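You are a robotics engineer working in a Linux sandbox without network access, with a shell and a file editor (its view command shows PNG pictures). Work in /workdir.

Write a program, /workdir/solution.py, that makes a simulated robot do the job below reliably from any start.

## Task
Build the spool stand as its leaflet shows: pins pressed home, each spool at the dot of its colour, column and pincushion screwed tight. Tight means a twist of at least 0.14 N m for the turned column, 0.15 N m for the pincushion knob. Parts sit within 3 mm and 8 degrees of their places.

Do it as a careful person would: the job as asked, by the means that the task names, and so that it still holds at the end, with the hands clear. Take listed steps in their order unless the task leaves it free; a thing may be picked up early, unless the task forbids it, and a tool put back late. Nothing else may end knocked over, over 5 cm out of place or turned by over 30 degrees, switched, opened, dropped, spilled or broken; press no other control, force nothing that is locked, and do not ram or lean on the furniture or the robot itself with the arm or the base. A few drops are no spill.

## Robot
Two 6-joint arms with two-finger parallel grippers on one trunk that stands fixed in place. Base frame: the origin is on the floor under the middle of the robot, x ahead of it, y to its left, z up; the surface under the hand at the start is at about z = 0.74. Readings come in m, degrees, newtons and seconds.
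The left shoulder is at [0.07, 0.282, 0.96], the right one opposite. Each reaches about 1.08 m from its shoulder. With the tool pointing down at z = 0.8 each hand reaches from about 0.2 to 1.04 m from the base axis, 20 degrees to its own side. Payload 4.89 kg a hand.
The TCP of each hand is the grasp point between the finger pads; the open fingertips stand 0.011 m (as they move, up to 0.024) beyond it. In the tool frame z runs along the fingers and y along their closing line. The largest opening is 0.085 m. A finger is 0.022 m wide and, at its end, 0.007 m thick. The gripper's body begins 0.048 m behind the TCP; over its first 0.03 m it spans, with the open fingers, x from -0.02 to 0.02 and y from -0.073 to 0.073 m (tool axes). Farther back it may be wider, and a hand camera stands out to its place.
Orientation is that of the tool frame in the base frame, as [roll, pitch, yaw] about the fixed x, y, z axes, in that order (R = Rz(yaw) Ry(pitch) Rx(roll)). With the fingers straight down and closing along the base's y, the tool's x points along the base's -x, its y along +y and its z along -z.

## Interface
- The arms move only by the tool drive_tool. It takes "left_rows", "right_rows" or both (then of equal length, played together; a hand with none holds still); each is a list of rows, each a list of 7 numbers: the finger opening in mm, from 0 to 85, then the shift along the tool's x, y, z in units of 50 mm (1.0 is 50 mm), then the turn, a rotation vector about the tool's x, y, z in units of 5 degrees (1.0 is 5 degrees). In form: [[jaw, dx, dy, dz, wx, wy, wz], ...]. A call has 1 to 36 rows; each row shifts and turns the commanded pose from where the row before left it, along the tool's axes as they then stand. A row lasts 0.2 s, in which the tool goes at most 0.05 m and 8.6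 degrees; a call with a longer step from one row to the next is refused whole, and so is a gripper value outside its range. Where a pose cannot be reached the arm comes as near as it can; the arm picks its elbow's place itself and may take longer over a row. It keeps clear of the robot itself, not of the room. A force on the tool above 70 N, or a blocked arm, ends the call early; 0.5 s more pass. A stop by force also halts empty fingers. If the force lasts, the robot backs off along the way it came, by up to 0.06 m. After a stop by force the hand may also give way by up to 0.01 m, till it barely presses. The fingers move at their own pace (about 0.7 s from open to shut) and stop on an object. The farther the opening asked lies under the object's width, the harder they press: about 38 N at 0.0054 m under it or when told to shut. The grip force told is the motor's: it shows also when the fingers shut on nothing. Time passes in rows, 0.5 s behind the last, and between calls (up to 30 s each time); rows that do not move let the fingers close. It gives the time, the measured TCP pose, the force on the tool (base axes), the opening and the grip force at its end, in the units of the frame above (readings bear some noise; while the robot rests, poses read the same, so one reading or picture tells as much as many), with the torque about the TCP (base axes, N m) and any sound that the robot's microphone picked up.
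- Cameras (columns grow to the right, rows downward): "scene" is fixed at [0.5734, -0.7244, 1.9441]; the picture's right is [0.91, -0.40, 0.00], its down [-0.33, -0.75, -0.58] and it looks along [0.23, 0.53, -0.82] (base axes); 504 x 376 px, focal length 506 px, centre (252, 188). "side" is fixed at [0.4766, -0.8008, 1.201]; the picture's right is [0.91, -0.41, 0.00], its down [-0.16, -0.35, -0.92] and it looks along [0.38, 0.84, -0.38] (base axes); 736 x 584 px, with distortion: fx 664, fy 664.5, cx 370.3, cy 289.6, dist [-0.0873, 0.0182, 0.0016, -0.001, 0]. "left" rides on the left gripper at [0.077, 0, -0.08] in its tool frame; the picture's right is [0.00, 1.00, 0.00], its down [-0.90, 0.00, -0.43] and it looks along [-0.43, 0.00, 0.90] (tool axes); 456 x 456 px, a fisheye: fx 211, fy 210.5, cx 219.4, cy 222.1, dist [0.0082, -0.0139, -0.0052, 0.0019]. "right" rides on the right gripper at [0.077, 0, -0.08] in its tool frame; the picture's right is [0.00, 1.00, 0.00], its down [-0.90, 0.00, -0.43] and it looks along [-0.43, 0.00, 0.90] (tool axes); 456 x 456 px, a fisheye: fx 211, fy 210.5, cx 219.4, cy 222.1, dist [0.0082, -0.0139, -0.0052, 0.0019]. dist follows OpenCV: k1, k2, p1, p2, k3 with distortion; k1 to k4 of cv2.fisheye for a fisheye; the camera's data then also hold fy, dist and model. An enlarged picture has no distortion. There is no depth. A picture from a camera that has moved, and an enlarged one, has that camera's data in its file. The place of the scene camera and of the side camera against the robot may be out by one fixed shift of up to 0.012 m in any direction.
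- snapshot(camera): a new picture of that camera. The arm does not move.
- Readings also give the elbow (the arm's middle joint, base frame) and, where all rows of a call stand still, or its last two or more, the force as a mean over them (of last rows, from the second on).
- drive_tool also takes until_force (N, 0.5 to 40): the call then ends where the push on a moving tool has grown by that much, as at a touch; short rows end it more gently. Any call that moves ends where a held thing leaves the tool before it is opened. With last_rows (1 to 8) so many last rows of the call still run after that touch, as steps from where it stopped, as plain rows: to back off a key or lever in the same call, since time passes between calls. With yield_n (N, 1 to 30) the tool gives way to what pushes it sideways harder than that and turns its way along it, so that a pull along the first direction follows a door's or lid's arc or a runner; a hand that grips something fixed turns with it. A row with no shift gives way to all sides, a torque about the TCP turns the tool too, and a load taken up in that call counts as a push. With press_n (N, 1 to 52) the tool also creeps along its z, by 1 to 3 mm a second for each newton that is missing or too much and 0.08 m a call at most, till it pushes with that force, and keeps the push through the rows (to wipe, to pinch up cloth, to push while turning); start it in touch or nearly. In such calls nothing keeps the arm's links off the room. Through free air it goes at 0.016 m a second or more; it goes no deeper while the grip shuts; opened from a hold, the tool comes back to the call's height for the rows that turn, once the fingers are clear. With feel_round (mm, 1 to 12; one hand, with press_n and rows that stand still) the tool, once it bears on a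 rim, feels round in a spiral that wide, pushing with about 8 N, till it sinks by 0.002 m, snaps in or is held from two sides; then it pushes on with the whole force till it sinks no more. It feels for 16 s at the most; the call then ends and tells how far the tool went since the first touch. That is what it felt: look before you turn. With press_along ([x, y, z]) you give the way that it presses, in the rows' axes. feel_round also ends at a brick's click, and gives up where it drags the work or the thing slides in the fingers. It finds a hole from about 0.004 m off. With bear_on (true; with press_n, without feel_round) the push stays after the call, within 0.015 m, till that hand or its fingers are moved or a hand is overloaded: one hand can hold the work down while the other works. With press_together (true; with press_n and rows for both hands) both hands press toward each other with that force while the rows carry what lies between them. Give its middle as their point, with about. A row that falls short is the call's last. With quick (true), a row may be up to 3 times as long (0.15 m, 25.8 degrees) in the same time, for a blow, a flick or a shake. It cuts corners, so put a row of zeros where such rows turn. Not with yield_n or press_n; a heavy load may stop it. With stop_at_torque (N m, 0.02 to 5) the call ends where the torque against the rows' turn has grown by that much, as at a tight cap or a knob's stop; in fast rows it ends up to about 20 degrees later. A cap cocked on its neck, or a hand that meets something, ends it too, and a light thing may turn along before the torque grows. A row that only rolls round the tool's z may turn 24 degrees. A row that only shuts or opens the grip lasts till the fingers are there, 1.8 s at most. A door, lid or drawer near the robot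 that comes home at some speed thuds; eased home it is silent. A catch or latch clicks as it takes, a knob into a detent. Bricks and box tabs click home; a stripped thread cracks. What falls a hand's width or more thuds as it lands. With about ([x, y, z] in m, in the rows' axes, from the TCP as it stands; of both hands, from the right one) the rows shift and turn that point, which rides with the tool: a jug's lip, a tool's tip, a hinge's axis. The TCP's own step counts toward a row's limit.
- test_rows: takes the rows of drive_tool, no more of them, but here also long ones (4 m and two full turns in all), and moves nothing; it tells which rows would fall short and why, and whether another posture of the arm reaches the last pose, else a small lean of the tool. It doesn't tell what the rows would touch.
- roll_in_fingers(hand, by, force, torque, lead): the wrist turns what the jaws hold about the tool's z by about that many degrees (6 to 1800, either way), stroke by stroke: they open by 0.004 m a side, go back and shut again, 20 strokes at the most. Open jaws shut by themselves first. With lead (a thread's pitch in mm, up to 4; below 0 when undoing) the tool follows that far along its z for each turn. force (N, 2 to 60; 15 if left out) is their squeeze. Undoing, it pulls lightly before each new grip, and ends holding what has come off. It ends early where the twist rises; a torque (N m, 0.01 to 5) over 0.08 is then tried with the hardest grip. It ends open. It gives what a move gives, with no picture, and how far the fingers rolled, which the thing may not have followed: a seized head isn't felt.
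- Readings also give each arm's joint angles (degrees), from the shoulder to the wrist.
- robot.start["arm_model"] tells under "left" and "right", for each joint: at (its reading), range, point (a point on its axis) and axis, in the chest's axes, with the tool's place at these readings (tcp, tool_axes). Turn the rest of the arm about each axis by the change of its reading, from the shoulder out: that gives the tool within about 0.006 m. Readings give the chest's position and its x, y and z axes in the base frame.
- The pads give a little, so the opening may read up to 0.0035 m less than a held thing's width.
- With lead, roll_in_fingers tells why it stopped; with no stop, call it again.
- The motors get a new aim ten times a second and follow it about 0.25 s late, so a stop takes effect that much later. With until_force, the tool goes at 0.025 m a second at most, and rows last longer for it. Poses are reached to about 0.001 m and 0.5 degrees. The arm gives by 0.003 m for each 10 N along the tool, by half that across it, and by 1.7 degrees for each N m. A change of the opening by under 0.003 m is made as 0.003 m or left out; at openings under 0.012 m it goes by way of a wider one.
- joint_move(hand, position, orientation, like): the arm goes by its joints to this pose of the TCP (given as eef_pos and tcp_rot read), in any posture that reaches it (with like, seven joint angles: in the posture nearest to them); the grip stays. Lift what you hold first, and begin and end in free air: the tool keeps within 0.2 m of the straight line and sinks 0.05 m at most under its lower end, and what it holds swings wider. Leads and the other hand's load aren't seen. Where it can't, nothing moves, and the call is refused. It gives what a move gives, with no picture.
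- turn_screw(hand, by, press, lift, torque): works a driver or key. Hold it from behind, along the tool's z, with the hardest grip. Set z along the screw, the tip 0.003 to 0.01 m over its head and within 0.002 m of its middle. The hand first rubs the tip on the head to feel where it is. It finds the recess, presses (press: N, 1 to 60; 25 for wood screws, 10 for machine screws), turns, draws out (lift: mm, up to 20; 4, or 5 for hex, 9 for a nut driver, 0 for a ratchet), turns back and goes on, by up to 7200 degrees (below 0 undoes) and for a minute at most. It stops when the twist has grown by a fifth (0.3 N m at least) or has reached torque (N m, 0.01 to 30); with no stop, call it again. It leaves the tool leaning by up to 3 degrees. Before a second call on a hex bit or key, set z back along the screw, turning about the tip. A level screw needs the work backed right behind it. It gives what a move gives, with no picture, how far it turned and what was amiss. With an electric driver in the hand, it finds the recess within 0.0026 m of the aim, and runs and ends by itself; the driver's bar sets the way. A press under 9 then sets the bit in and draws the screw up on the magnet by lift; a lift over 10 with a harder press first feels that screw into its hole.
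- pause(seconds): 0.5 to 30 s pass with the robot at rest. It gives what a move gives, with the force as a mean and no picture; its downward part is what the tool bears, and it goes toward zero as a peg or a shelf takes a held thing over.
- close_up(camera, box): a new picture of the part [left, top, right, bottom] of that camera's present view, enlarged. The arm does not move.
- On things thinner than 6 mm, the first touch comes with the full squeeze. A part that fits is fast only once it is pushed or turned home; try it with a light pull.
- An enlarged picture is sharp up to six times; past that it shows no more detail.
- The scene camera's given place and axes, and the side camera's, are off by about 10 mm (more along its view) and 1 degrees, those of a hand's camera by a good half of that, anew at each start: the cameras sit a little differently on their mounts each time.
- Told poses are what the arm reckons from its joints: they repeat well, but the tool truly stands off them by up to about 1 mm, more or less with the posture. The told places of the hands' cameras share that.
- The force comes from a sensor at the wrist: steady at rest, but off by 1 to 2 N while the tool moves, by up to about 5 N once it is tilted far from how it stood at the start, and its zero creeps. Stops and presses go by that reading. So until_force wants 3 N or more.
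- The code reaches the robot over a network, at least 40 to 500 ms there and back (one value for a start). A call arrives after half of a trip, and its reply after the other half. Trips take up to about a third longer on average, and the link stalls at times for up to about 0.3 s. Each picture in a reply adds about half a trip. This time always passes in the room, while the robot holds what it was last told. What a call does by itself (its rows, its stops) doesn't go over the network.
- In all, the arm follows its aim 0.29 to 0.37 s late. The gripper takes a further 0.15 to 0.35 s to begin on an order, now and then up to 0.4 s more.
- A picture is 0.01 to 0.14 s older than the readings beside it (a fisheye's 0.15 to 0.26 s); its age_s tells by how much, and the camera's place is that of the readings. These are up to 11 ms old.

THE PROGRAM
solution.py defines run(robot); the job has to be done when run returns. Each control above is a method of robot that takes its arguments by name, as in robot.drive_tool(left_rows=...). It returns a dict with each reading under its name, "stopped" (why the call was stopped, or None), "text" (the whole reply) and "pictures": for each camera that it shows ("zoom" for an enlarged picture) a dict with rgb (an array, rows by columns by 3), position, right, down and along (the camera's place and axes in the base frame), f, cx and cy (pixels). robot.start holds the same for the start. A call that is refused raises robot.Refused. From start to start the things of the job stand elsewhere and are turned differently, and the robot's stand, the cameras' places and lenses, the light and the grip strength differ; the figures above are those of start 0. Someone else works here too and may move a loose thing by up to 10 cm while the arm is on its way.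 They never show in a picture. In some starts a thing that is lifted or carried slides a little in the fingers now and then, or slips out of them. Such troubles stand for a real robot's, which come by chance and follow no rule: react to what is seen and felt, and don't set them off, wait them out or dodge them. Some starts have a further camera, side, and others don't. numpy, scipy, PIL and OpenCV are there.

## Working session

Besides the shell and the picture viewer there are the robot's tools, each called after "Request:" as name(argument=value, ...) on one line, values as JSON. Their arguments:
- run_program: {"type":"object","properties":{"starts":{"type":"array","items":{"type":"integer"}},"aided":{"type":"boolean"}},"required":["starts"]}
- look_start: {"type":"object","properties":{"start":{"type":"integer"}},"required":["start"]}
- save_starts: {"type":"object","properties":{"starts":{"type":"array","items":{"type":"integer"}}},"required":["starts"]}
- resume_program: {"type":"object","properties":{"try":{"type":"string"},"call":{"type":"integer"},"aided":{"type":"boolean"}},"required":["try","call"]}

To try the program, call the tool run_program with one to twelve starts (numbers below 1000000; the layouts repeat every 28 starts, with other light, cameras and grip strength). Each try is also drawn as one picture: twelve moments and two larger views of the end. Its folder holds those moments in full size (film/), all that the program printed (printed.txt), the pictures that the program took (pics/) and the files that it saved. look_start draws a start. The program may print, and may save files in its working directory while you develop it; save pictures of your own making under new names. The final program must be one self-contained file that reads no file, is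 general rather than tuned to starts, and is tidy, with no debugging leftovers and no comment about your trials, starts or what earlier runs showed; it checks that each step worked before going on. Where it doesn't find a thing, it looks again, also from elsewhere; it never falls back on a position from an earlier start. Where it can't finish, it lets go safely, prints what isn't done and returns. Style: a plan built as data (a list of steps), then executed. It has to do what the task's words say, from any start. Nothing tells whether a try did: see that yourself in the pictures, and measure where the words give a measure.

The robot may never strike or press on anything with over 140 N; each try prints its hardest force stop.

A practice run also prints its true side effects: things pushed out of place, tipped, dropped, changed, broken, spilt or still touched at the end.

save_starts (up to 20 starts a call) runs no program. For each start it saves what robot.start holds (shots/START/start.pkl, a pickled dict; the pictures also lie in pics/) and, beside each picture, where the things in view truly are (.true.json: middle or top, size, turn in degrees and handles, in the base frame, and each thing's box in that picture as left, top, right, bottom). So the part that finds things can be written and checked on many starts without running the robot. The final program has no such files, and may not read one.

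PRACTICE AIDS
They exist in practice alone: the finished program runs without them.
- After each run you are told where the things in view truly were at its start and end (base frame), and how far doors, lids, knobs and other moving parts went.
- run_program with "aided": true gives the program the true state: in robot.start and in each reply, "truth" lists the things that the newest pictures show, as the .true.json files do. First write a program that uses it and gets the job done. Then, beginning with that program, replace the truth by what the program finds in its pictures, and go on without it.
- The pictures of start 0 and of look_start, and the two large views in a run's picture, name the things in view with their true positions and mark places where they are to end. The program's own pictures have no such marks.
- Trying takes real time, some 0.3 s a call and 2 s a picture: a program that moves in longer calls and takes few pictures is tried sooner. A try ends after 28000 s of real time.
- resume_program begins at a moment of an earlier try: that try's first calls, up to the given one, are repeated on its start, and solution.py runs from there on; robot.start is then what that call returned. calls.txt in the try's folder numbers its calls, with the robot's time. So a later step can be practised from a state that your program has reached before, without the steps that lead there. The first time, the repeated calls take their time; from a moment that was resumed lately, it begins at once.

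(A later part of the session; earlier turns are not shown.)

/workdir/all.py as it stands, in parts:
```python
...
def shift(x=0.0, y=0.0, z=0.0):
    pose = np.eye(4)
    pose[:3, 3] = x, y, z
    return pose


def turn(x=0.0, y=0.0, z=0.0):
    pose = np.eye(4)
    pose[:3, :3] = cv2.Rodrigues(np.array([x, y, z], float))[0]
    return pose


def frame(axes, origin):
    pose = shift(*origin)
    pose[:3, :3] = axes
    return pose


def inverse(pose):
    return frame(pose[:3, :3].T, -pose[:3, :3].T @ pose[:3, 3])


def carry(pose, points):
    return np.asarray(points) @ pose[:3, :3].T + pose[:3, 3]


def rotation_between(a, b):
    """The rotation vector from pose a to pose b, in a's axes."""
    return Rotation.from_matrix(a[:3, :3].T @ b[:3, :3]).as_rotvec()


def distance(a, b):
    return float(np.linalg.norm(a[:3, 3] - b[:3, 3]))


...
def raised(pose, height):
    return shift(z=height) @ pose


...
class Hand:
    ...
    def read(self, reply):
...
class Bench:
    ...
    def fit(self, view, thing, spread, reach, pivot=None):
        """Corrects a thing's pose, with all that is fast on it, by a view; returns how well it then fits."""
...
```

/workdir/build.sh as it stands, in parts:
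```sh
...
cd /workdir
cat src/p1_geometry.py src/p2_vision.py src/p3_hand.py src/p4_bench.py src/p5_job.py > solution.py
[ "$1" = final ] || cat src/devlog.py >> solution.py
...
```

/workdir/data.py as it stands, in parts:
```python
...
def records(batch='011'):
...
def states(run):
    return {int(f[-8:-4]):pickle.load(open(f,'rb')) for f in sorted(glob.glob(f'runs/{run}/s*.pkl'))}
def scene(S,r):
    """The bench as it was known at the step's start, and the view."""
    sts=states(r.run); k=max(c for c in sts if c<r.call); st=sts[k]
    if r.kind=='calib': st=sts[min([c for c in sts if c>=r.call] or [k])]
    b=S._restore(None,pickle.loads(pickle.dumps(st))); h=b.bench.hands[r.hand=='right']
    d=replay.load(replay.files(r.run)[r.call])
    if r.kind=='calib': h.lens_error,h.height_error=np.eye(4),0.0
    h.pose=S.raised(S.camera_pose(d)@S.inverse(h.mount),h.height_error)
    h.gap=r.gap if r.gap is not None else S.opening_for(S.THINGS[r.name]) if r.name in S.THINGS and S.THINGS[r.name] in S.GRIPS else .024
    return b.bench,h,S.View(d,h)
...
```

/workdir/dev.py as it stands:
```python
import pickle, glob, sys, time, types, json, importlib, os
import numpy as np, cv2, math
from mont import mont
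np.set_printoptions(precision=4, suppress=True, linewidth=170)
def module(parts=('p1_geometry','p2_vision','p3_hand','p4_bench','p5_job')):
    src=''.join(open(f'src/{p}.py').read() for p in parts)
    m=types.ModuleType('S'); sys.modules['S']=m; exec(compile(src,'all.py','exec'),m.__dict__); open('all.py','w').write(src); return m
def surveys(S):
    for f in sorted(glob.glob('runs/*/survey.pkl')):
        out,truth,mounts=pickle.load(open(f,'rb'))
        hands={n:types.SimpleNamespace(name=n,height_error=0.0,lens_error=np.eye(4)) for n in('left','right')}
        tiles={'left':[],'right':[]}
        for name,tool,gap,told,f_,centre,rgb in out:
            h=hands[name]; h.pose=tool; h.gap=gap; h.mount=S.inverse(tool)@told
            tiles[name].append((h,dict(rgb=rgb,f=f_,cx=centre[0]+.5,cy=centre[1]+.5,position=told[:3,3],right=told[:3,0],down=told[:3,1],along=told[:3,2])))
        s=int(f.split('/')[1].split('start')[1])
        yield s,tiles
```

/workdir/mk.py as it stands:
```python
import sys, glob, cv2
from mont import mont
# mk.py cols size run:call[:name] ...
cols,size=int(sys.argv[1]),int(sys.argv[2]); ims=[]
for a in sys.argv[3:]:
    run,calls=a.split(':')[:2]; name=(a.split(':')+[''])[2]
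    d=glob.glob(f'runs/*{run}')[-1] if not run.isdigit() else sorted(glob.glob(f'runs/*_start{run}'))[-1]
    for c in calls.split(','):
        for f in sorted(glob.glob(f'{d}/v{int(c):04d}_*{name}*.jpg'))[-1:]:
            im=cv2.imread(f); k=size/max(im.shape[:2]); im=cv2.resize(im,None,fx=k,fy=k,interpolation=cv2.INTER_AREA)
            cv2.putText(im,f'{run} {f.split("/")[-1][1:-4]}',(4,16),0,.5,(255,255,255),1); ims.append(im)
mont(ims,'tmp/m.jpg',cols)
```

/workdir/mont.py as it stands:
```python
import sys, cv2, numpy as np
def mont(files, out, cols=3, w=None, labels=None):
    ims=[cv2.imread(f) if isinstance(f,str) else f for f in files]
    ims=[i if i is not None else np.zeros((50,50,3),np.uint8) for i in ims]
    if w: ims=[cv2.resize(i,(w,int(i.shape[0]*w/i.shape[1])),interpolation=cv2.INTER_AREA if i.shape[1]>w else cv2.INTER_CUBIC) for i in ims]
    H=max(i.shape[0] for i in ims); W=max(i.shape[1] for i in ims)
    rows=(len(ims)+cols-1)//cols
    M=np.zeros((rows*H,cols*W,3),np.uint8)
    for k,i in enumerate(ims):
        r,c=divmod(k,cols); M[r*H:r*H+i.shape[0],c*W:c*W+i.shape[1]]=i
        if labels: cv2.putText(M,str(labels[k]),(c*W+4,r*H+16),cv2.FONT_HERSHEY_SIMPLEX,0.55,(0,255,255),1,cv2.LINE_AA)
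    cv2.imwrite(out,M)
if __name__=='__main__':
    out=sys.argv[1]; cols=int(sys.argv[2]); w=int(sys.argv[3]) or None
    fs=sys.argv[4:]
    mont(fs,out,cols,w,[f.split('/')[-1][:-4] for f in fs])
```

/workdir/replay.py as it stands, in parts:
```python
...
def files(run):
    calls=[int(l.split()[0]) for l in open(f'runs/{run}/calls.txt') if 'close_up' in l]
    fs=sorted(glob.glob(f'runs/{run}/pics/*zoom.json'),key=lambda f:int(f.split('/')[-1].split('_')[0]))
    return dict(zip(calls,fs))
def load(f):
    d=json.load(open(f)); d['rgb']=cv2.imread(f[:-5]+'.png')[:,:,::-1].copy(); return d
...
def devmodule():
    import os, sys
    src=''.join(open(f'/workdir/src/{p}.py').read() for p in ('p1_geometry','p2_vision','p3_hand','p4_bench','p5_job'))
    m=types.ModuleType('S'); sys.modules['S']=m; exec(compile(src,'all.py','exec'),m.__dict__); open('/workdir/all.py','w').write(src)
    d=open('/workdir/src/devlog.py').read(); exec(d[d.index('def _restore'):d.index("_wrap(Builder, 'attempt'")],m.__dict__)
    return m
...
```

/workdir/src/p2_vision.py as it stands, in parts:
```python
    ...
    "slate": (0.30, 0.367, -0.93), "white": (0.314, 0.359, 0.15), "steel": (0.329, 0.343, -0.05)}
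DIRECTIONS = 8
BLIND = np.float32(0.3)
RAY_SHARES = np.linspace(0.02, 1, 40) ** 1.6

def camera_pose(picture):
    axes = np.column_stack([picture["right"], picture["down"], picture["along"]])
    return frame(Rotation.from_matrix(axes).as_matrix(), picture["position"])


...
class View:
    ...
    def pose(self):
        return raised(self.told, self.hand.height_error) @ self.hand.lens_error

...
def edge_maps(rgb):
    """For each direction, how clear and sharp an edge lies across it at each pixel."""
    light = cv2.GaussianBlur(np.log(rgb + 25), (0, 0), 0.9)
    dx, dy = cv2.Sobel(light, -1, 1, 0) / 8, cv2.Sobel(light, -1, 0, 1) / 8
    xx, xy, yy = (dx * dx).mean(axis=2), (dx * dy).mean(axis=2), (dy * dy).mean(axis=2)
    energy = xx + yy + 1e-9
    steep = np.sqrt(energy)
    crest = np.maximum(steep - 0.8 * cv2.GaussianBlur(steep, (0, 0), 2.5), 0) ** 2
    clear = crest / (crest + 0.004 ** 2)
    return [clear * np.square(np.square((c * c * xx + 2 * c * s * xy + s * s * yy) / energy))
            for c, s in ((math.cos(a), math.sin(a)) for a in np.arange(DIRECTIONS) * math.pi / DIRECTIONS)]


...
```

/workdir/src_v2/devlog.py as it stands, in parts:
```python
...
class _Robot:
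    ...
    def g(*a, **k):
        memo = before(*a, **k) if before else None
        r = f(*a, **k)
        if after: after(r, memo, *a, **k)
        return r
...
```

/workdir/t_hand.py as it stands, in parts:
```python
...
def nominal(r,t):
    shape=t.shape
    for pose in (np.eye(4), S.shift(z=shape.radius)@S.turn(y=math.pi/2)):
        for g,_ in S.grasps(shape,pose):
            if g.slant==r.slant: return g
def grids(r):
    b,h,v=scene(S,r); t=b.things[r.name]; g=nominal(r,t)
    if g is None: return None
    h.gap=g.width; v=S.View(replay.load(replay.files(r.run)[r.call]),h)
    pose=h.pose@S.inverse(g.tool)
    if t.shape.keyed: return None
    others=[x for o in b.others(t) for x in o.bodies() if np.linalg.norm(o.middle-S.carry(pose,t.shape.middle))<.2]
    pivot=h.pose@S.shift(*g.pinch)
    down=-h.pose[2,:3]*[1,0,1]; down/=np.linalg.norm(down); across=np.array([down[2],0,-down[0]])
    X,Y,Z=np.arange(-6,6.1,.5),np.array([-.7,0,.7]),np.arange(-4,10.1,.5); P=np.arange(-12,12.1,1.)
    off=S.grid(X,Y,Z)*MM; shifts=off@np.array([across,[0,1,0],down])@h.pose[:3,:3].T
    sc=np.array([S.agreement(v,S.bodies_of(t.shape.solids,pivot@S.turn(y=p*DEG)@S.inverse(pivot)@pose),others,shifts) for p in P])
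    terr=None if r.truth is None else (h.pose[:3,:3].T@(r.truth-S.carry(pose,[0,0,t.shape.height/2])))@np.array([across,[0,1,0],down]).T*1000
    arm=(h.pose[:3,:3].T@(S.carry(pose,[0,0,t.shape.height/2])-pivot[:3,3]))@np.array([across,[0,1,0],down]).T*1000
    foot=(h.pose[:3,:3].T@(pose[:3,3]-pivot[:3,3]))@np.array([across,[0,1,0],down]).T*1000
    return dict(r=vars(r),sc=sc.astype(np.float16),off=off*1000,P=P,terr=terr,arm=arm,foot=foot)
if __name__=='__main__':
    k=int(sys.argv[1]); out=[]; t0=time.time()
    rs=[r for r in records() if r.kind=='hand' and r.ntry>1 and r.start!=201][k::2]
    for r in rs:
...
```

```bash
cd /workdir && W=170 ./lg 011_start204 312 358 | grep -v "n3 \|left" | head -40; W=170 ./lg 011_start208 352 362| grep -v "n3 \|left"; python mk.py 3 480 204:318,321,342 208:356,359 200:160 >/dev/null
```

```text
[312 643s] fit yellow spool share 0.94 moved [ 0.2 -0.7 0.4] turned [ 0.1 0. -0. ] at [596.5 18.1 789.1] truth-est [-0.5 -1.1 -0.1]
[312 643s] STEP green spool
[312 643s] take green spool right slant -15 for rest [659.5 16.4 764. ]
[314 649s] settle green spool score 0.82 moved [-1.4 -0.8 0.2] at [ 818.2 -399.2 764.6] truth-est [-0.2 0.2 0.4]
[316 654s] r n16 {until_force: 5} [ 817.6 -399. 793.6] roll 6.8 F [ 0.8 0. -0.1] Tz 0.0 gap 45.6 
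[317 656s] r n1 [ 817.5 -399. 793.7] roll 6.8 F [ 1. 0.1 -0.2] Tz 0.0 gap 31.6 
[318 656s] fit green spool in hand share 0.92 moved [ 0.3 -0.1 -0. ] turned [ 0. 0.1 -0. ] at [ 817.9 -399.2 764.6] truth-est [0.1 0.2 0.4]
[318 656s] free: 0.91 [ 0.1 0. -0.1]
[321 664s] fit green spool in hand share 0.74 moved [ 1.3 -0. -0.2] turned [ 0.1 1.8 -0.1] at [660.2 14.1 879.6] truth-est [-0.2 -0.1 -0.6]
[321 664s] free: 0.89 [-0.3 -0. 1. ]
[322 664s] fit base share 0.76 moved [ 0.2 -0.1 -0. ] turned [ 0. 0. -0.1] at [629.8 61. 752. ] truth-est [ 0.2 -0. -0.5]
[325 674s] r n29 {until_force: 4} [659.7 16.6 819.2] roll -104.0 F [-1.7 0.1 0.2] Tz -0.02 gap 31.6 STOP28 force
[326 676s] r n7 {press_n: 6.8} [659.9 16.5 819.1] roll -104.1 F [-2.6 -0.8 6. ] Tz 0.01 gap 31.6 
[326 676s] release green spool at [659.7 16.2 765. ]
[329 680s] r n1 [659.8 16.6 819.2] roll -104.0 F [-1.8 -0.2 -0.3] Tz -0.02 gap 46.4 
[331 682s] fit base share 0.81 moved [-0.2 0.3 0.2] turned [0. 0. 0.1] at [629.6 61.4 752.1] truth-est [ 0.4 -0.4 -0.6]
[332 682s] fit green spool share 0.96 moved [0. 0.7 0.2] turned [ 0.2 -0.1 -0. ] at [659.6 17.3 789.1] truth-est [ 0.4 -1.3 -0.1]
[332 682s] STEP blue spool
[332 682s] take blue spool right slant -15 for rest [681.4 76.1 764.1]
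[334 690s] settle blue spool score 0.84 moved [-1. -0.7 0.1] at [ 786.5 -192.8 764.6] truth-est [-0.5 -0.2 0.4]
[337 696s] r n14 {until_force: 5} [ 785.7 -192.9 793.9] roll 7.5 F [ 1. 0. -0.3] Tz 0.02 gap 46.4 
[338 698s] r n1 [ 785.7 -192.9 794.1] roll 7.4 F [ 0.4 0. -0.2] Tz 0.02 gap 31.6 
[339 698s] fit blue spool in hand share 0.86 moved [-0. -0.2 -0. ] turned [ 0.2 0.1 -0.2] at [ 786.6 -193. 764.6] truth-est [-0.6 0. 0.4]
[339 698s] free: 0.90 [ 0.3 0. -0.4]
[342 708s] fit blue spool in hand share 0.53 moved [-0.5 -0. 0.1] turned [ 0.1 -0.9 -0.1] at [681.5 76.3 879.7] truth-est [ 2.5 0.7 -1.7]
[342 708s] free: 0.54 [ 2.1 0.1 -4.8]
[343 708s] fit base share 0.70 moved [ 0.3 -0.2 -0.3] turned [ 0. 0. -0.] at [629.9 61.2 751.8] truth-est [ 0.1 -0.2 -0.3]
[346 714s] r n29 {until_force: 4} [683.3 75.8 876.8] roll -168.0 F [-0.7 0.3 0.6] Tz 0.02 gap 31.6 STOP9 force
[347 720s] r n26 {press_n: 6.6} [683.2 75.8 876.7] roll -168.0 F [-0.8 0.2 5.8] Tz 0.02 gap 31.6 
[348 726s] r n26 {press_n: 6.6} [683.5 76.1 876.7] roll -168.0 F [-1. -0.1 5.4] Tz 0.01 gap 31.6 
[352 730s] fit blue spool in hand share 0.83 moved [ 2.1 0.1 -0.2] turned [-0.2 1.4 0.3] at [683.3 76.8 879.6] truth-est [ 0.7 -0.8 0.4]
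[352 730s] free: 0.91 [ 0.3 0. -0.4]
[353 730s] fit base share 0.81 moved [-0.5 0.2 -0. ] turned [ 0. 0. -0.1] at [629.4 61.4 751.8] truth-est [ 0.6 -0.4 -0.3]
[356 737s] r n29 {until_force: 4} [681.5 75.4 875. ] roll -168.6 F [-0.3 0.8 -0.8] Tz 0.03 gap 31.6 STOP10 force
[357 742s] r n24 {press_n: 6.5} [681.4 75.1 820.5] roll -168.7 F [-1.6 -0.2 6.4] Tz 0.04 gap 31.6 
[357 742s] release blue spool at [681.3 76. 763.8]
[354 712s] r n15 {until_force: 5} [871.5 -9.2 794.8] roll 3.4 F [-0.7 0.2 -0.5] Tz 0.01 gap 46.5 
[355 714s] r n1 [871.5 -9.2 794.9] roll 3.4 F [-0.1 0.4 -0.5] Tz 0.0 gap 31.6 
[356 714s] fit pink spool in hand share 0.86 moved [ 0.1 -0.1 0. ] turned [ 0. 0.1 -0. ] at [872.2 -9.1 764.8] truth-est [-0.2 0.1 0.2]
[356 714s] free: 0.87 [-0.1 0. 0.2]
[359 720s] fit pink spool in hand share 0.44 moved [0. 0. 0.] turned [0. 0. 0.] at [602.5 95.1 879.5] truth-est [-2.5 -1.1 -3.5]
[359 720s] free: 0.49 [ 2.1 -0. -3.8]
[359 720s] fit pink spool in hand share 0.50 moved [0. 0. 0.] turned [0. 0. 0.] at [602.5 95.1 879.5] truth-est [-2.5 -1.1 -3.5]
[359 720s] TROUBLE the pink spool does not sit in the fingers as it should
[359 720s] PREPARE
[362 730s] l n1 [ 483.9 259.3 1180.2] roll 4.0 F [ 0.4 -1.2 -0.4] Tz 0.09 gap 85.3 
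```

View /workdir/tmp/m.jpg

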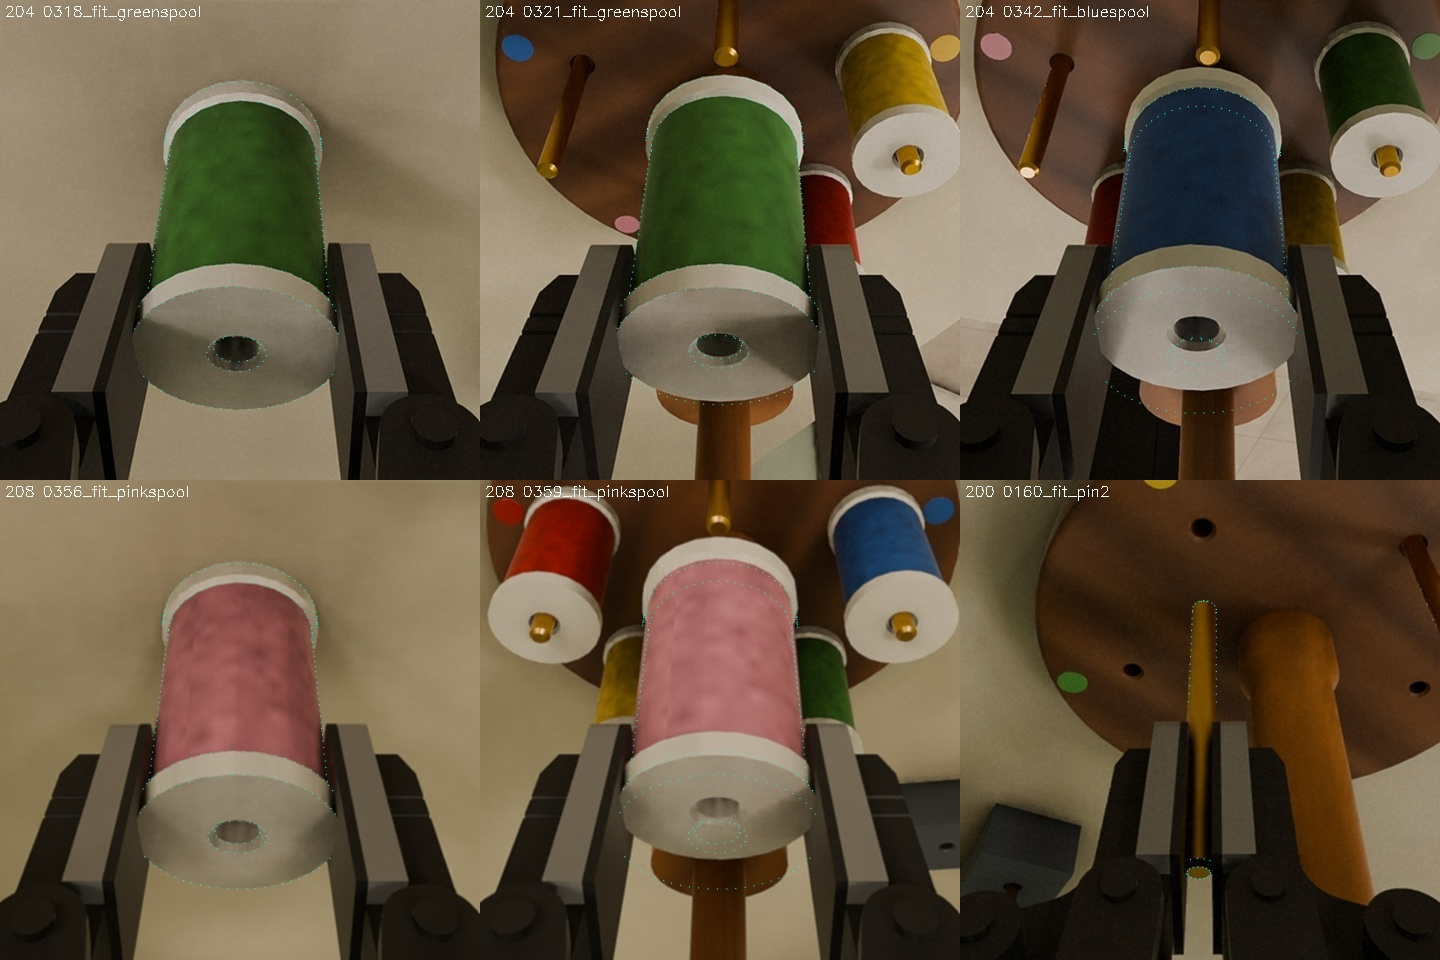

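```bash
cd /workdir && cat > tmp/t.py <<'EOF'
import sys; sys.path.insert(0,'.')
from data import *
S=replay.devmodule()
from t_hand import nominal
for r in records():
    if (r.start,r.call) in ((204,318),(204,321),(204,342),(204,352),(208,356),(208,359)):
        b,h,v=scene(S,r); t=b.things[r.name]; g=nominal(r,t); pose=h.pose@S.inverse(g.tool)
        print(r.start,r.call,h.pose[:3,3]*1000,'nom',S.carry(pose,t.shape.middle)*1000,'at',r.at*1000,'tilt',np.degrees(pose[:2,2]))
d=replay.load(replay.files('011_start204')[321]); print({k:v for k,v in d.items() if k!='rgb'})
EOF
python tmp/t.py; grep -n "^32[0-2] " runs/011_start204/calls.txt | cut -c1-200
```

```text
320:320 664.2 s drive_tool
321:321 664.4 s close_up
322:322 664.7 s close_upTraceback (most recent call last):
  File "/workdir/tmp/t.py", line 7, in <module>
    b,h,v=scene(S,r); t=b.things[r.name]; g=nominal(r,t); pose=h.pose@S.inverse(g.tool)
                                            ~~~~~~~^^^^^
  File "/workdir/t_hand.py", line 6, in nominal
    for g,_ in S.grasps(shape,pose):
               ~~~~~~~~^^^^^^^^^^^^
  File "all.py", line 1153, in grasps
    for (width, height, depth, opening), slant in itertools.product(holds(shape, pose), slants):
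                                                  ~~~~~~~~~~~~~~~~~^^^^^^^^^^^^^^^^^^^^^^^^^^^^
  File "all.py", line 1142, in holds
    yield *np.array(GRIPS[shape]) * MM, opening_for(shape)
                    ~~~~~^^^^^^^
KeyError: <S.Shape object at 0x7f06455d97b0>
```

```bash
cd /workdir && sed -i 's/^S=replay.devmodule()$//; s/^from t_hand import nominal/from t_hand import nominal,S/' tmp/t.py && python tmp/t.py
```

```text
204 318 [ 817.4784 -399.1733  794.9994] nom [ 818.5063 -399.3991  764.5456] at [ 817.9 -399.2  764.6] tilt [-0.1056 -0.0663]
204 321 [658.0306  16.6715 910.0776] nom [657.4363  17.6818 879.6281] at [660.2  14.1 879.6] tilt [ 0.0682 -0.3255]
204 342 [680.5084  77.2374 910.759 ] nom [679.3882  76.918  880.3092] at [681.5  76.3 879.7] tilt [0.2846 0.0898]
204 352 [679.9642  77.1286 913.2849] nom [679.2484  76.7434 882.8237] at [683.3  76.8 879.6] tilt [-0.4762  0.2139]
208 356 [871.1814  -9.0405 795.1149] nom [872.1607  -8.8636 764.6591] at [872.2  -9.1 764.8] tilt [-0.0147  0.1609]
208 359 [601.5846  95.3327 909.8001] nom [602.5038  95.6365 879.3434] at [602.5  95.1 879.5] tilt [-0.0566  0.315 ]
{'position': [0.7111, -0.0639, 0.9657], 'right': [-0.8323, -0.5544, -0.0014], 'down': [-0.4204, 0.6294, 0.6535], 'along': [-0.3614, 0.5445, -0.7569], 'f': 653.1, 'cx': 251.4, 'cy': 156.2, 'age_s': 0.209}
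```

```bash
cd /workdir && cat > tmp/t.py <<'EOF'
import sys; sys.path.insert(0,'.')
from data import *
from t_hand import nominal,S
R={(r.start,r.call):r for r in records()}
for key in ((204,321),(204,322),(204,331),(204,332),(204,342),(204,343),(204,352),(204,353),(204,318),(204,314)):
    r=R[key]; b,h,v=scene(S,r); d=replay.load(replay.files(r.run)[r.call])
    print(key,r.name,h.pose[:3,3]*1000,d['position'],d['along'],d['age_s'])
    if r.name=='base':
        t=b.things['base']; s=b.fit(v,t,S.ON_TABLE,.004); print('   ',s,(r.truth-t.middle)*1000)
EOF
python tmp/t.py; grep -E "^\[(319|32[0-4]) " runs/011_start204/log.txt | cut -c1-200
```

```text
(204, 321) green spool [658.0306  16.6715 910.0776] [0.7111, -0.0639, 0.9657] [-0.3614, 0.5445, -0.7569] 0.209
(204, 322) base [658.0357  16.6729 910.075 ] [0.7111, -0.0639, 0.9657] [-0.3614, 0.5445, -0.7569] 0.21
    0.5698166431593794 [ 1.7754 -2.0533 -0.6035]
(204, 331) base [658.0649  18.0698 890.7211] [0.7121, -0.0636, 0.9438] [-0.3745, 0.5593, -0.7395] 0.193
    0.7640449438202247 [ 1.8864 -1.9355 -0.6477]
(204, 332) green spool [658.059   18.0685 890.7249] [0.7121, -0.0636, 0.9438] [-0.3746, 0.5593, -0.7395] 0.217
(204, 342) blue spool [680.5084  77.2374 910.759 ] [0.7735, 0.1029, 0.9664] [-0.629, -0.1769, -0.7571] 0.212
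(204, 343) base [680.4922  77.2333 910.6875] [0.7735, 0.1029, 0.9663] [-0.6292, -0.177, -0.7569] 0.216
    0.5727411944869831 [ 2.7899 -0.9727 -0.5993]
(204, 352) blue spool [679.9642  77.1286 913.2849] [0.7722, 0.1029, 0.9701] [-0.6189, -0.1784, -0.7649] 0.194
(204, 353) base [679.9667  77.0278 913.2814] [0.7722, 0.1028, 0.9701] [-0.6188, -0.1784, -0.7649] 0.198
    0.6537267080745341 [ 3.0285 -0.8846 -0.5514]
(204, 318) green spool [ 817.4784 -399.1733  794.9994] [0.7246, -0.3739, 0.851] [0.6287, -0.1672, -0.7595] 0.218
(204, 314) green spool [ 817.4802 -398.2827  864.6065] [0.7246, -0.373, 0.9206] [0.6287, -0.1673, -0.7594] 0.201
[321 664s]   fit green spool in hand share 0.74 moved [ 1.3 -0.  -0.2] turned [ 0.1  1.8 -0.1] at [660.2  14.1 879.6] truth-est [-0.2 -0.1 -0.6]
[321 664s]      free: 0.89 [-0.3 -0.   1. ]
[322 664s]   fit base share 0.76 moved [ 0.2 -0.1 -0. ] turned [ 0.   0.  -0.1] at [629.8  61.  752. ] truth-est [ 0.2 -0.  -0.5]
[323 666s]     r n3  [660.1  15.7 894.2] roll -104.1 F [-2.4 -0.3 -0.2] Tz -0.07 gap 31.6 gf 29.6  
[324 668s]     r n3  [660.1  15.6 894.3] roll -104.1 F [-2.4  0.  -0.2] Tz -0.07 gap 31.6 gf 30.3  
```

```bash
cd /workdir && cat > tmp/t.py <<'EOF'
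import sys; sys.path.insert(0,'.')
from data import *
S=replay.devmodule()
for run in ('011_start204','011_start208','011_start200'):
    F=replay.files(run); out=[]
    for k,st in states(run).items():
        if k in F:
            d=json.load(open(F[k])); cam=S.camera_pose(d)
            n=min(('left','right'),key=lambda n:S.distance(st['hands'][n]['pose'],cam)); h=st['hands'][n]
            told=S.raised(h['pose'],-h['height_error'])@h['mount']
            print(run,k,n,'roll',round(np.degrees(h['roll'])),'world',((cam-told)[:3,3]*1000).round(1),'rot',(S.rotation_between(told,cam)/S.DEG).round(2),'mount',(h['mount'][:3,3]*1000).round(1))
EOF
python tmp/t.py
```

```text
011_start204 58 right roll -4 world [ 0.  -0.1  0.4] rot [ 0.02  0.05 -0.04] mount [ 78.1   0.4 -80.1]
011_start204 132 left roll 144 world [ 0.1  0.4 -0.1] rot [ 0.02  0.07 -0.06] mount [ 77.2   0.1 -79.8]
011_start204 153 left roll 0 world [-0.  -0.1 -0. ] rot [0.02 0.03 0.02] mount [ 77.2   0.1 -79.8]
011_start204 174 left roll 50 world [-0.1 -0.2  0.1] rot [ 0.03  0.03 -0.01] mount [ 77.2   0.1 -79.8]
011_start204 196 left roll 122 world [ 0.   0.3 -0.3] rot [-0.    0.07 -0.02] mount [ 77.2   0.1 -79.8]
011_start204 218 left roll -121 world [-0.6 -0.1 -0.2] rot [ 0.01  0.07 -0.05] mount [ 77.2   0.1 -79.8]
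011_start204 248 left roll -50 world [-0.2 -0.3 -0.3] rot [ 0.02  0.05 -0.03] mount [ 77.2   0.1 -79.8]
011_start204 267 right roll -25 world [-0.1  0.1  0.3] rot [-0.04  0.02 -0.07] mount [ 78.1   0.4 -80.1]
011_start204 295 right roll -4 world [-0.   0.3  0.3] rot [-0.04 -0.03 -0.03] mount [ 78.1   0.4 -80.1]
011_start204 312 right roll 26 world [-0.3  1.   0.1] rot [-0.04 -0.06 -0.02] mount [ 78.1   0.4 -80.1]
011_start204 332 right roll 104 world [-1.4  1.6 -0.1] rot [-0.01  0.03 -0.04] mount [ 78.1   0.4 -80.1]
011_start204 362 right roll 168 world [-2.2  0.6  0.2] rot [ 0.02  0.05 -0.06] mount [ 78.1   0.4 -80.1]
011_start204 379 right roll -131 world [-1.4 -1.   0.1] rot [-0.    0.01 -0.06] mount [ 78.1   0.4 -80.1]
011_start204 397 left roll -135 world [-0.4 -0.1 -0.2] rot [-0.    0.05 -0.03] mount [ 77.2   0.1 -79.8]
011_start204 435 right roll -5 world [-0.1  1.  -0.3] rot [0.03 0.   0.01] mount [ 78.1   0.4 -80.1]
011_start208 90 right roll -6 world [-0.3 -0.3  0.4] rot [ 0.07  0.04 -0.08] mount [ 77.8   0.5 -80. ]
011_start208 100 left roll -3 world [ 0.1 -0.4  0. ] rot [ 0.05  0.08 -0.01] mount [ 77.3   0.4 -79.7]
011_start208 169 left roll 144 world [0.  0.7 0.1] rot [ 0.09  0.05 -0.01] mount [ 77.3   0.4 -79.7]
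011_start208 190 left roll 95 world [ 0.2 -0.   0.3] rot [ 0.09  0.12 -0.02] mount [ 77.3   0.4 -79.7]
011_start208 212 left roll -147 world [-0.6  0.2 -0.1] rot [0.04 0.11 0.04] mount [ 77.3   0.4 -79.7]
011_start208 235 left roll -80 world [-0.5 -0.4  0.1] rot [0.01 0.13 0.05] mount [ 77.3   0.4 -79.7]
011_start208 256 left roll -1 world [-0.  -0.6  0. ] rot [-0.02  0.02  0.  ] mount [ 77.3   0.4 -79.7]
011_start208 276 left roll 18 world [ 0.1 -0.3  0.1] rot [-0.01  0.07 -0.06] mount [ 77.3   0.4 -79.7]
011_start208 294 right roll 44 world [-0.5  1.   0.1] rot [ 0.09  0.   -0.05] mount [ 77.8   0.5 -80. ]
011_start208 312 right roll -8 world [-0.1  0.4 -0.2] rot [ 0.05 -0.   -0.05] mount [ 77.8   0.5 -80. ]
011_start208 330 left roll -81 world [-0.6 -0.6  0.1] rot [0.03 0.06 0.03] mount [ 77.3   0.4 -79.7]
011_start208 349 right roll -53 world [-0.4 -0.3 -0. ] rot [-0.01 -0.01 -0.09] mount [ 77.8   0.5 -80. ]
011_start208 359 right roll -6 world [-0.1  0.4  0.4] rot [ 0.1  -0.01 -0.01] mount [ 77.8   0.5 -80. ]
011_start208 433 right roll -6 world [-0.2  0.5  0.2] rot [ 0.08  0.05 -0.07] mount [ 77.8   0.5 -80. ]
011_start208 454 left roll -130 world [-0.5  0.1  0.2] rot [0.08 0.14 0.08] mount [ 77.3   0.4 -79.7]
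011_start208 581 right roll -6 world [-0.6 -0.1  0.1] rot [ 0.07  0.   -0.06] mount [ 77.8   0.5 -80. ]
011_start208 621 right roll -2 world [-0.3  0.1 -0.2] rot [ 0.04 -0.04 -0.09] mount [ 77.8   0.5 -80. ]
011_start208 653 right roll -2 world [-0.3  0.   0.3] rot [ 0.09 -0.05 -0.06] mount [ 77.8   0.5 -80. ]
011_start200 58 right roll -4 world [ 0.2  0.  -0.2] rot [-0.02  0.04 -0.1 ] mount [ 75.8   0.  -79.7]
011_start200 127 right roll 148 world [ 2.3 -0.3  0. ] rot [0.11 0.11 0.04] mount [ 75.8   0.  -79.7]
011_start200 150 left roll 69 world [ 0.1 -0.5  0.2] rot [ 0.07  0.02 -0.01] mount [ 76.7   0.1 -79.5]
011_start200 172 left roll 138 world [ 0.4 -0.3  0. ] rot [0.15 0.06 0.05] mount [ 76.7   0.1 -79.5]
011_start200 194 left roll -103 world [0.4 0.3 0. ] rot [-0.03  0.11  0.14] mount [ 76.7   0.1 -79.5]
011_start200 215 left roll -28 world [-0.1 -0.2  0.1] rot [-0.01  0.12  0.09] mount [ 76.7   0.1 -79.5]
011_start200 237 left roll 6 world [-0.   0.2  0.3] rot [-0.05  0.04  0.12] mount [ 76.7   0.1 -79.5]
011_start200 255 right roll 17 world [-0.  -0.6  0.1] rot [ 0.05  0.04 -0.07] mount [ 75.8   0.  -79.7]
011_start200 273 right roll 124 world [ 2.  -1.  -0.2] rot [0.14 0.03 0.02] mount [ 75.8   0.  -79.7]
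011_start200 290 right roll -147 world [ 1.6  0.9 -0.2] rot [-0.06  0.1   0.07] mount [ 75.8   0.  -79.7]
011_start200 308 right roll -80 world [ 0.5  1.  -0.2] rot [-0.1   0.09  0.04] mount [ 75.8   0.  -79.7]
011_start200 325 right roll -34 world [-0.3  0.  -0.2] rot [-0.09  0.04 -0.04] mount [ 75.8   0.  -79.7]
011_start200 345 left roll 126 world [ 0.2 -0.1  0.1] rot [0.13 0.02 0.06] mount [ 76.7   0.1 -79.5]
011_start200 447 right roll 15 world [ 0.3 -0.5 -0. ] rot [-0.01 -0.02 -0.1 ] mount [ 75.8   0.  -79.7]
011_start200 481 right roll -2 world [-0.1 -0.4 -0.2] rot [-0.03  0.02 -0.08] mount [ 75.8   0.  -79.7]
011_start200 496 right roll -6 world [ 0.1 -0.1  0.2] rot [-0.01  0.03 -0.02] mount [ 75.8   0.  -79.7]
011_start200 498 right roll -90 world [0.6 1.2 0.7] rot [-0.08  0.14  0.02] mount [ 75.8   0.  -79.7]
011_start200 531 right roll -2 world [-0.2 -0.   0.2] rot [-0.05  0.05  0.  ] mount [ 75.8   0.  -79.7]
011_start200 533 right roll -90 world [0.9 0.8 0.6] rot [-0.08  0.07 -0.01] mount [ 75.8   0.  -79.7]
011_start200 566 right roll -2 world [-0.3 -0.3  0.2] rot [-0.02  0.01 -0.08] mount [ 75.8   0.  -79.7]
011_start200 568 right roll -90 world [0.8 0.7 0.9] rot [-0.04  0.08 -0.07] mount [ 75.8   0.  -79.7]
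011_start200 617 right roll -6 world [-0.1 -0.1  0.3] rot [-0.03 -0.01 -0.04] mount [ 75.8   0.  -79.7]
011_start200 619 right roll -90 world [1.2 0.8 0.7] rot [-0.06  0.14 -0.04] mount [ 75.8   0.  -79.7]
011_start200 652 right roll -2 world [-0.4 -0.4  0.4] rot [-0.07  0.01 -0.04] mount [ 75.8   0.  -79.7]
011_start200 654 right roll -90 world [0.8 0.8 0.6] rot [-0.12  0.1  -0.02] mount [ 75.8   0.  -79.7]
011_start200 687 right roll -2 world [-0.4 -0.2  0.6] rot [-0.1   0.02  0.01] mount [ 75.8   0.  -79.7]
```

```bash
cd /workdir && python - <<'EOF'
p=open('data.py').read()
p=p.replace("    h.pose=S.raised(S.camera_pose(d)@S.inverse(h.mount),h.height_error)\n",
"""    nom=np.array([.077,0,-.0797]); cam=S.camera_pose(d); R=(cam@S.inverse(h.mount))[:3,:3]
    h.pose=S.raised(S.frame(R,cam[:3,3]-(h.mount[:3,3]-nom)*[-1,1,-1]-R@nom),h.height_error)
""")
open('data.py','w').write(p)
p=open('t_hand.py').read()
p=p.replace("for pose in (np.eye(4), S.shift(z=shape.radius)@S.turn(y=math.pi/2)):","for pose in [np.eye(4)] if shape is not S.COLUMN or r.slant==0 else []:")
p=p.replace("np.array([-.7,0,.7])","np.arange(-1.2,1.3,.6)").replace("np.arange(-6,6.1,.5)","np.arange(-4,4.1,.5)")
p=p.replace("k=int(sys.argv[1]);","k=int(sys.argv[1]); exec(sys.argv[2],S.__dict__);").replace("r.start!=201][k::2]","r.start!=201]")
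open('t_hand.py','w').write(p)
p=open('src/p2_vision.py').read()
p=p.replace("np.log(rgb + 25)","np.log(rgb + FLOOR) * (100 + FLOOR) / 125").replace('DIRECTIONS = 8\n','DIRECTIONS = 8\nFLOOR = 25\n')
open('src/p2_vision.py','w').write(p)
EOF
export OMP_NUM_THREADS=1 OPENBLAS_NUM_THREADS=1; (python t_hand.py 0 FLOOR=25 & python t_hand.py 1 FLOOR=400; wait)
cat > t_hand2.py <<'EOF'
import pickle, numpy as np, sys
np.set_printoptions(precision=1,suppress=True,linewidth=200)
def solve(g,T=60,c=4,n=(1,1,.5,.8),w=(1.5,1,5,6)):
    off,P=g['off'],g['P']
    q=lambda s:.5*(((off/np.array(s[:3]))**2).sum(1)[None]+((P/s[3])**2)[:,None])
    tot=g['sc'].astype(float)*T-np.minimum(q(n),q(w)+c)
    i,j=np.unravel_index(tot.argmax(),tot.shape)
    return off[j],P[i],float(g['sc'][i,j]),float(g['sc'].max())
def err(g,**k):
    o,p,s,m=solve(g,**k); ctr=o+np.radians(p)*np.array([g['arm'][2],0,-g['arm'][0]])
    return g['terr']-ctr
kind=lambda g:g['r']['name'].split()[-1] if 'spool' in g['r']['name'] else g['r']['name'].split()[0]
for f in (0,1):
  G=pickle.load(open(f'tmp/grids{f}.pkl','rb'))
  for k in (dict(T=0),dict(T=30),dict(T=60),dict(T=100),dict(T=60,c=7),dict(T=60,w=(1,1,5,6))):
    s=f'{f} {k} '
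    for name in ('pin','spool','knob'):
        E=np.array([err(g,**k) for g in G if g['terr'] is not None and kind(g)==name])
        s+=f' | {name} mean {E.mean(0)} rms {np.sqrt((E**2).mean(0))} max {np.abs(E).max():.1f}'
    print(s)
if len(sys.argv)>1:
  for g in pickle.load(open(f'tmp/grids{sys.argv[1]}.pkl','rb')):
    o,p,s,m=solve(g); r=g['r']; e=None if g['terr'] is None else err(g)
    if abs(o[0])>1.2 or abs(o[2])>1 or abs(p)>1 or s<.5 or (e is not None and np.abs(e).max()>1.9): print(r['start'],r['call'],r['name'],r['slant'],'try',r['ntry'],'off',o,p,f'score {s:.2f} max {m:.2f}','truth',g['terr'],'err',e)
EOF
python t_hand2.py 1
```

```text
150 145.77455043792725
150 146.10092520713806
0 {'T': 0}  | pin mean [ 0.8 -0.1 -0.4] rms [1.4 0.5 1. ] max 5.3 | spool mean [ 0.7 -0.2  0.2] rms [1.1 0.5 1.3] max 3.4 | knob mean [-0.2  0.2  0.2] rms [1.5 0.5 0.7] max 3.9
0 {'T': 30}  | pin mean [ 0.2  0.1 -0.4] rms [1.  0.6 1.2] max 4.7 | spool mean [ 0.4 -0.2 -0.5] rms [0.7 0.6 0.8] max 2.0 | knob mean [0.2 0.  0. ] rms [0.7 0.5 0.7] max 1.2
0 {'T': 60}  | pin mean [ 0.3  0.  -0.9] rms [1.  0.6 2.2] max 11.6 | spool mean [ 0.5 -0.2 -0.6] rms [0.8 0.6 0.9] max 2.0 | knob mean [ 0.5  0.  -0.4] rms [0.8 0.5 0.9] max 2.2
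0 {'T': 100}  | pin mean [ 0.6  0.1 -1.1] rms [1.7 0.6 2.3] max 11.6 | spool mean [ 0.6 -0.2 -0.7] rms [0.8 0.6 1. ] max 2.3 | knob mean [ 1.   0.1 -1.2] rms [1.3 0.5 1.4] max 3.0
0 {'T': 60, 'c': 7}  | pin mean [ 0.2  0.  -0.8] rms [0.9 0.6 2.1] max 11.6 | spool mean [ 0.4 -0.2 -0.6] rms [0.7 0.6 0.8] max 2.0 | knob mean [ 0.4  0.  -0.1] rms [0.7 0.6 0.7] max 1.6
0 {'T': 60, 'w': (1, 1, 5, 6)}  | pin mean [ 0.2  0.  -0.8] rms [0.8 0.6 2.2] max 11.6 | spool mean [ 0.4 -0.2 -0.6] rms [0.8 0.6 0.9] max 2.0 | knob mean [ 0.5  0.  -0.2] rms [0.8 0.5 0.9] max 2.2
1 {'T': 0}  | pin mean [ 0.8 -0.1 -0.4] rms [1.4 0.5 1. ] max 5.3 | spool mean [ 0.7 -0.2  0.2] rms [1.1 0.5 1.3] max 3.4 | knob mean [-0.2  0.2  0.2] rms [1.5 0.5 0.7] max 3.9
1 {'T': 30}  | pin mean [ 0.3  0.1 -0.5] rms [1.3 0.6 1.3] max 5.8 | spool mean [ 0.4 -0.2 -0.5] rms [0.7 0.6 0.8] max 2.0 | knob mean [0.2 0.  0.1] rms [0.6 0.7 0.8] max 1.5
1 {'T': 60}  | pin mean [ 0.3  0.1 -0.9] rms [0.9 0.5 2.2] max 11.6 | spool mean [ 0.5 -0.2 -0.6] rms [0.8 0.6 0.9] max 1.9 | knob mean [ 0.5  0.1 -0.4] rms [0.8 0.6 1. ] max 2.4
1 {'T': 100}  | pin mean [ 0.7  0.1 -1.1] rms [1.7 0.6 2.4] max 11.6 | spool mean [ 0.5 -0.2 -0.6] rms [0.8 0.6 0.9] max 2.3 | knob mean [ 0.8  0.2 -0.9] rms [1.  0.6 1.2] max 2.4
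1 {'T': 60, 'c': 7}  | pin mean [ 0.3  0.1 -0.8] rms [0.9 0.5 2.2] max 11.6 | spool mean [ 0.4 -0.2 -0.5] rms [0.7 0.6 0.8] max 1.9 | knob mean [ 0.4  0.1 -0.1] rms [0.7 0.6 0.8] max 1.6
1 {'T': 60, 'w': (1, 1, 5, 6)}  | pin mean [ 0.3  0.1 -0.8] rms [0.9 0.5 2.2] max 11.6 | spool mean [ 0.5 -0.2 -0.6] rms [0.8 0.6 0.9] max 2.0 | knob mean [ 0.5  0.1 -0.3] rms [0.7 0.6 1. ] max 2.4
200 138 pin 1 -15.0 try 2 off [-1.5 -0.6  0.5] 1.0 score 0.62 max 0.63 truth [-0.5 -0.5 -1. ] err [ 0.7  0.1 -1.5]
200 371 knob 0.0 try 2 off [-1.5  0.6  0.5] 0.0 score 0.67 max 0.71 truth [-0.9 -0.2  0.6] err [ 0.6 -0.8  0.1]
203 182 pin 2 -15.0 try 2 off [-1.5  0.6  2.5] 2.0 score 0.81 max 0.81 truth [ 1.9 -0.   0.6] err [ 2.8 -0.6 -2.2]
204 143 pin 1 -15.0 try 2 off [-1.   0.  -0.5] 1.0 score 0.45 max 0.53 truth None err None
204 321 green spool -15.0 try 2 off [0.  0.  1.5] 3.0 score 0.77 max 0.77 truth [2.4 0.2 0.3] err [ 1.4  0.2 -1.2]
204 342 blue spool -15.0 try 2 off [1.5 0.  3. ] 0.0 score 0.80 max 0.80 truth [2.3 0.1 2. ] err [ 0.8  0.1 -1. ]
204 352 blue spool -15.0 try 3 off [1.  0.  3.5] 1.0 score 0.82 max 0.82 truth [2.3 0.9 2.5] err [ 0.9  0.9 -1. ]
204 407 knob 0.0 try 2 off [0. 0. 2.] -3.0 score 0.74 max 0.74 truth [ 1.8 -0.6 -0.4] err [ 1.5 -0.6 -2.4]
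205 265 pin 4 -15.0 try 2 off [1.  0.6 1.5] 0.0 score 0.64 max 0.64 truth [0.1 0.3 1.2] err [-0.9 -0.3 -0.3]
205 287 pin 5 -15.0 try 2 off [-1.   0.   0.5] 1.0 score 0.62 max 0.62 truth [-2.2  0.  -2.3] err [-1.5  0.  -2.8]
205 309 red spool -15.0 try 2 off [-1.   0.   1.5] 2.0 score 0.74 max 0.74 truth [ 1.1  0.2 -0.4] err [ 1.4  0.2 -1.9]
206 115 column 0.0 try 2 off [ 1.  -0.6  0. ] -1.0 score 0.35 max 0.37 truth [ 0.6 -0.1 -0.1] err [ 0.2  0.5 -0.1]
206 178 pin 1 0.0 try 2 off [-0.5 -1.2  1.5] 0.0 score 0.58 max 0.58 truth None err None
206 329 pin 1 0.0 try 5 off [-1.  -1.2  2.5] 1.0 score 0.75 max 0.75 truth None err None
206 347 pin 1 0.0 try 2 off [-0.5 -1.2  2.5] 0.0 score 0.59 max 0.65 truth None err None
206 414 pin 3 -15.0 try 2 off [ 0.  -1.2  0. ] 0.0 score 0.41 max 0.47 truth [ 1.7 -0.7 -1.5] err [ 1.7  0.5 -1.5]
206 436 pin 4 -15.0 try 2 off [ 0.5 -1.2  2. ] 2.0 score 0.80 max 0.81 truth [ 3.2 -0.1 -2.3] err [ 2.1  1.1 -4.1]
207 128 column 0.0 try 2 off [1.  0.6 1. ] -4.0 score 0.25 max 0.25 truth [ 8.3 -1.1 -0.3] err [ 9.8 -1.7 -1.3]
207 180 column 0.0 try 3 off [0.5 1.2 4.5] -3.0 score 0.29 max 0.29 truth [ 8.  -0.1 -0.2] err [ 9.4 -1.3 -4.7]
207 372 pin 2 -15.0 try 5 off [-2.5  0.  -0.5] 10.0 score 0.81 max 0.81 truth [ 1.7  0.5 -1.6] err [ 0.9  0.5 -0.4]
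207 424 pin 2 -15.0 try 6 off [ 0.   0.  -2.5] 9.0 score 0.75 max 0.75 truth [ 1.6  0.2 -0.9] err [-1.3  0.2  2.3]
207 433 pin 2 -15.0 try 7 off [-1.5  0.  -1.5] 10.0 score 0.82 max 0.82 truth [ 1.4 -0.3 -0.7] err [-0.4 -0.3  0.6]
207 443 pin 2 -15.0 try 8 off [-2.  0. -1.] 11.0 score 0.77 max 0.77 truth [ 1.4 -0.4 -0.6] err [-0.3 -0.4  0.1]
207 452 pin 2 -15.0 try 9 off [-1.   0.   2.5] 12.0 score 0.67 max 0.72 truth [ 3.   0.5 -1.8] err [ 0.   0.5 -4.7]
207 512 pin 2 -15.0 try 10 off [0.5 0.  8.5] 12.0 score 0.64 max 0.64 truth [ 5.3  0.5 -2.6] err [  0.9   0.5 -11.6]
208 222 pin 3 -15.0 try 2 off [-2.  0.  1.] 3.0 score 0.66 max 0.66 truth [-0.  -0.2  0.9] err [ 1.  -0.2 -0.1]
208 245 pin 4 -15.0 try 2 off [ 1.5  0.  -0.5] 0.0 score 0.61 max 0.62 truth [0.6 0.8 0.3] err [-0.9  0.8  0.8]
208 322 green spool -15.0 try 2 off [-1.5  0.   0. ] 1.0 score 0.69 max 0.69 truth [ 0.  -0.  -1.4] err [ 1.2 -0.  -1.4]
208 359 pink spool -15.0 try 2 off [-0.5  0.   5. ] 5.0 score 0.76 max 0.76 truth [2.6 0.1 3.1] err [ 1.4  0.1 -1.9]
208 411 pink spool -15.0 try 3 off [0.  0.  4.5] 5.0 score 0.75 max 0.75 truth [ 2.3 -0.5  3.4] err [ 0.7 -0.5 -1.1]
208 425 pink spool -15.0 try 2 off [0.  0.  3.5] 2.0 score 0.71 max 0.72 truth [ 0.6 -0.2  3.4] err [-0.1 -0.2 -0.1]
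208 464 knob 0.0 try 2 off [-1.5  0.   0.5] 1.0 score 0.71 max 0.72 truth [-1.  -0.4  0.5] err [ 0.6 -0.4  0. ]
208 473 knob 0.0 try 3 off [-1.5  0.   0.5] 0.0 score 0.69 max 0.73 truth [-1.4  0.3  1.1] err [0.1 0.3 0.6]
208 482 knob 0.0 try 4 off [-1.5  0.6  0.5] 0.0 score 0.69 max 0.75 truth [-0.3  0.4  0.9] err [ 1.2 -0.2  0.4]
208 491 knob 0.0 try 5 off [-1.5  0.   0. ] 0.0 score 0.69 max 0.74 truth [-1.2  0.   0.6] err [0.3 0.  0.6]
209 84 knob 0.0 try 2 off [-2.  -0.6  0. ] 1.0 score 0.73 max 0.77 truth [-2.1 -0.3  1. ] err [0.  0.3 1. ]
209 191 pin 1 -15.0 try 3 off [-0.5  0.  -0.5] -9.0 score 0.65 max 0.65 truth None err None
209 297 pin 5 -15.0 try 2 off [ 0.  -0.6  0. ] 1.0 score 0.35 max 0.43 truth [-0.4 -0.4 -0.9] err [-0.7  0.2 -0.9]
209 500 knob 0.0 try 2 off [-1.   0.   2.5] 0.0 score 0.74 max 0.75 truth [-0.1  0.4  0.8] err [ 0.9  0.4 -1.7]
210 93 column 0.0 try 2 off [ 0.  -1.2  0. ] -1.0 score 0.46 max 0.50 truth [-1.5  0.3  0.3] err [-0.9  1.5  0.3]
210 152 pin 1 -15.0 try 2 off [-0.5 -0.6  3. ] 1.0 score 0.60 max 0.60 truth None err None
210 161 pin 1 -15.0 try 3 off [-1.  -0.6  2.5] -2.0 score 0.64 max 0.65 truth None err None
210 170 pin 1 -15.0 try 4 off [ 2.5 -0.6  0. ] -1.0 score 0.65 max 0.66 truth None err None
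210 179 pin 1 -15.0 try 5 off [ 1.5 -0.6  1. ] -3.0 score 0.66 max 0.66 truth None err None
210 207 pin 1 -15.0 try 6 off [-0.5 -0.6 -0.5] 7.0 score 0.74 max 0.75 truth None err None
210 216 pin 1 -15.0 try 7 off [-2.  -0.6  1. ] 8.0 score 0.77 max 0.77 truth None err None
210 225 pin 1 -15.0 try 8 off [-1.  -0.6 -3.5] 11.0 score 0.74 max 0.74 truth None err None
210 253 pin 1 -15.0 try 3 off [ 1.  -0.6  1. ] 4.0 score 0.67 max 0.67 truth None err None
210 273 pin 1 -15.0 try 5 off [ 2.5 -0.6 -2.5] 11.0 score 0.71 max 0.71 truth None err None
211 169 pin 1 -15.0 try 2 off [2. 0. 0.] -1.0 score 0.63 max 0.66 truth None err None
211 395 knob 0.0 try 2 off [-3.5  0.   0. ] 0.0 score 0.72 max 0.73 truth [-3.9  0.2  0.3] err [-0.4  0.2  0.3]
211 416 knob 0.0 try 3 off [-4.  0.  2.] -1.0 score 0.78 max 0.78 truth [-3.2  0.   0.6] err [ 0.6  0.  -1.4]
211 421 knob 0.0 try 4 off [-3.   0.   1.5] 1.0 score 0.77 max 0.77 truth [-3.7  0.2  1.5] err [-0.6  0.2 -0.1]
```

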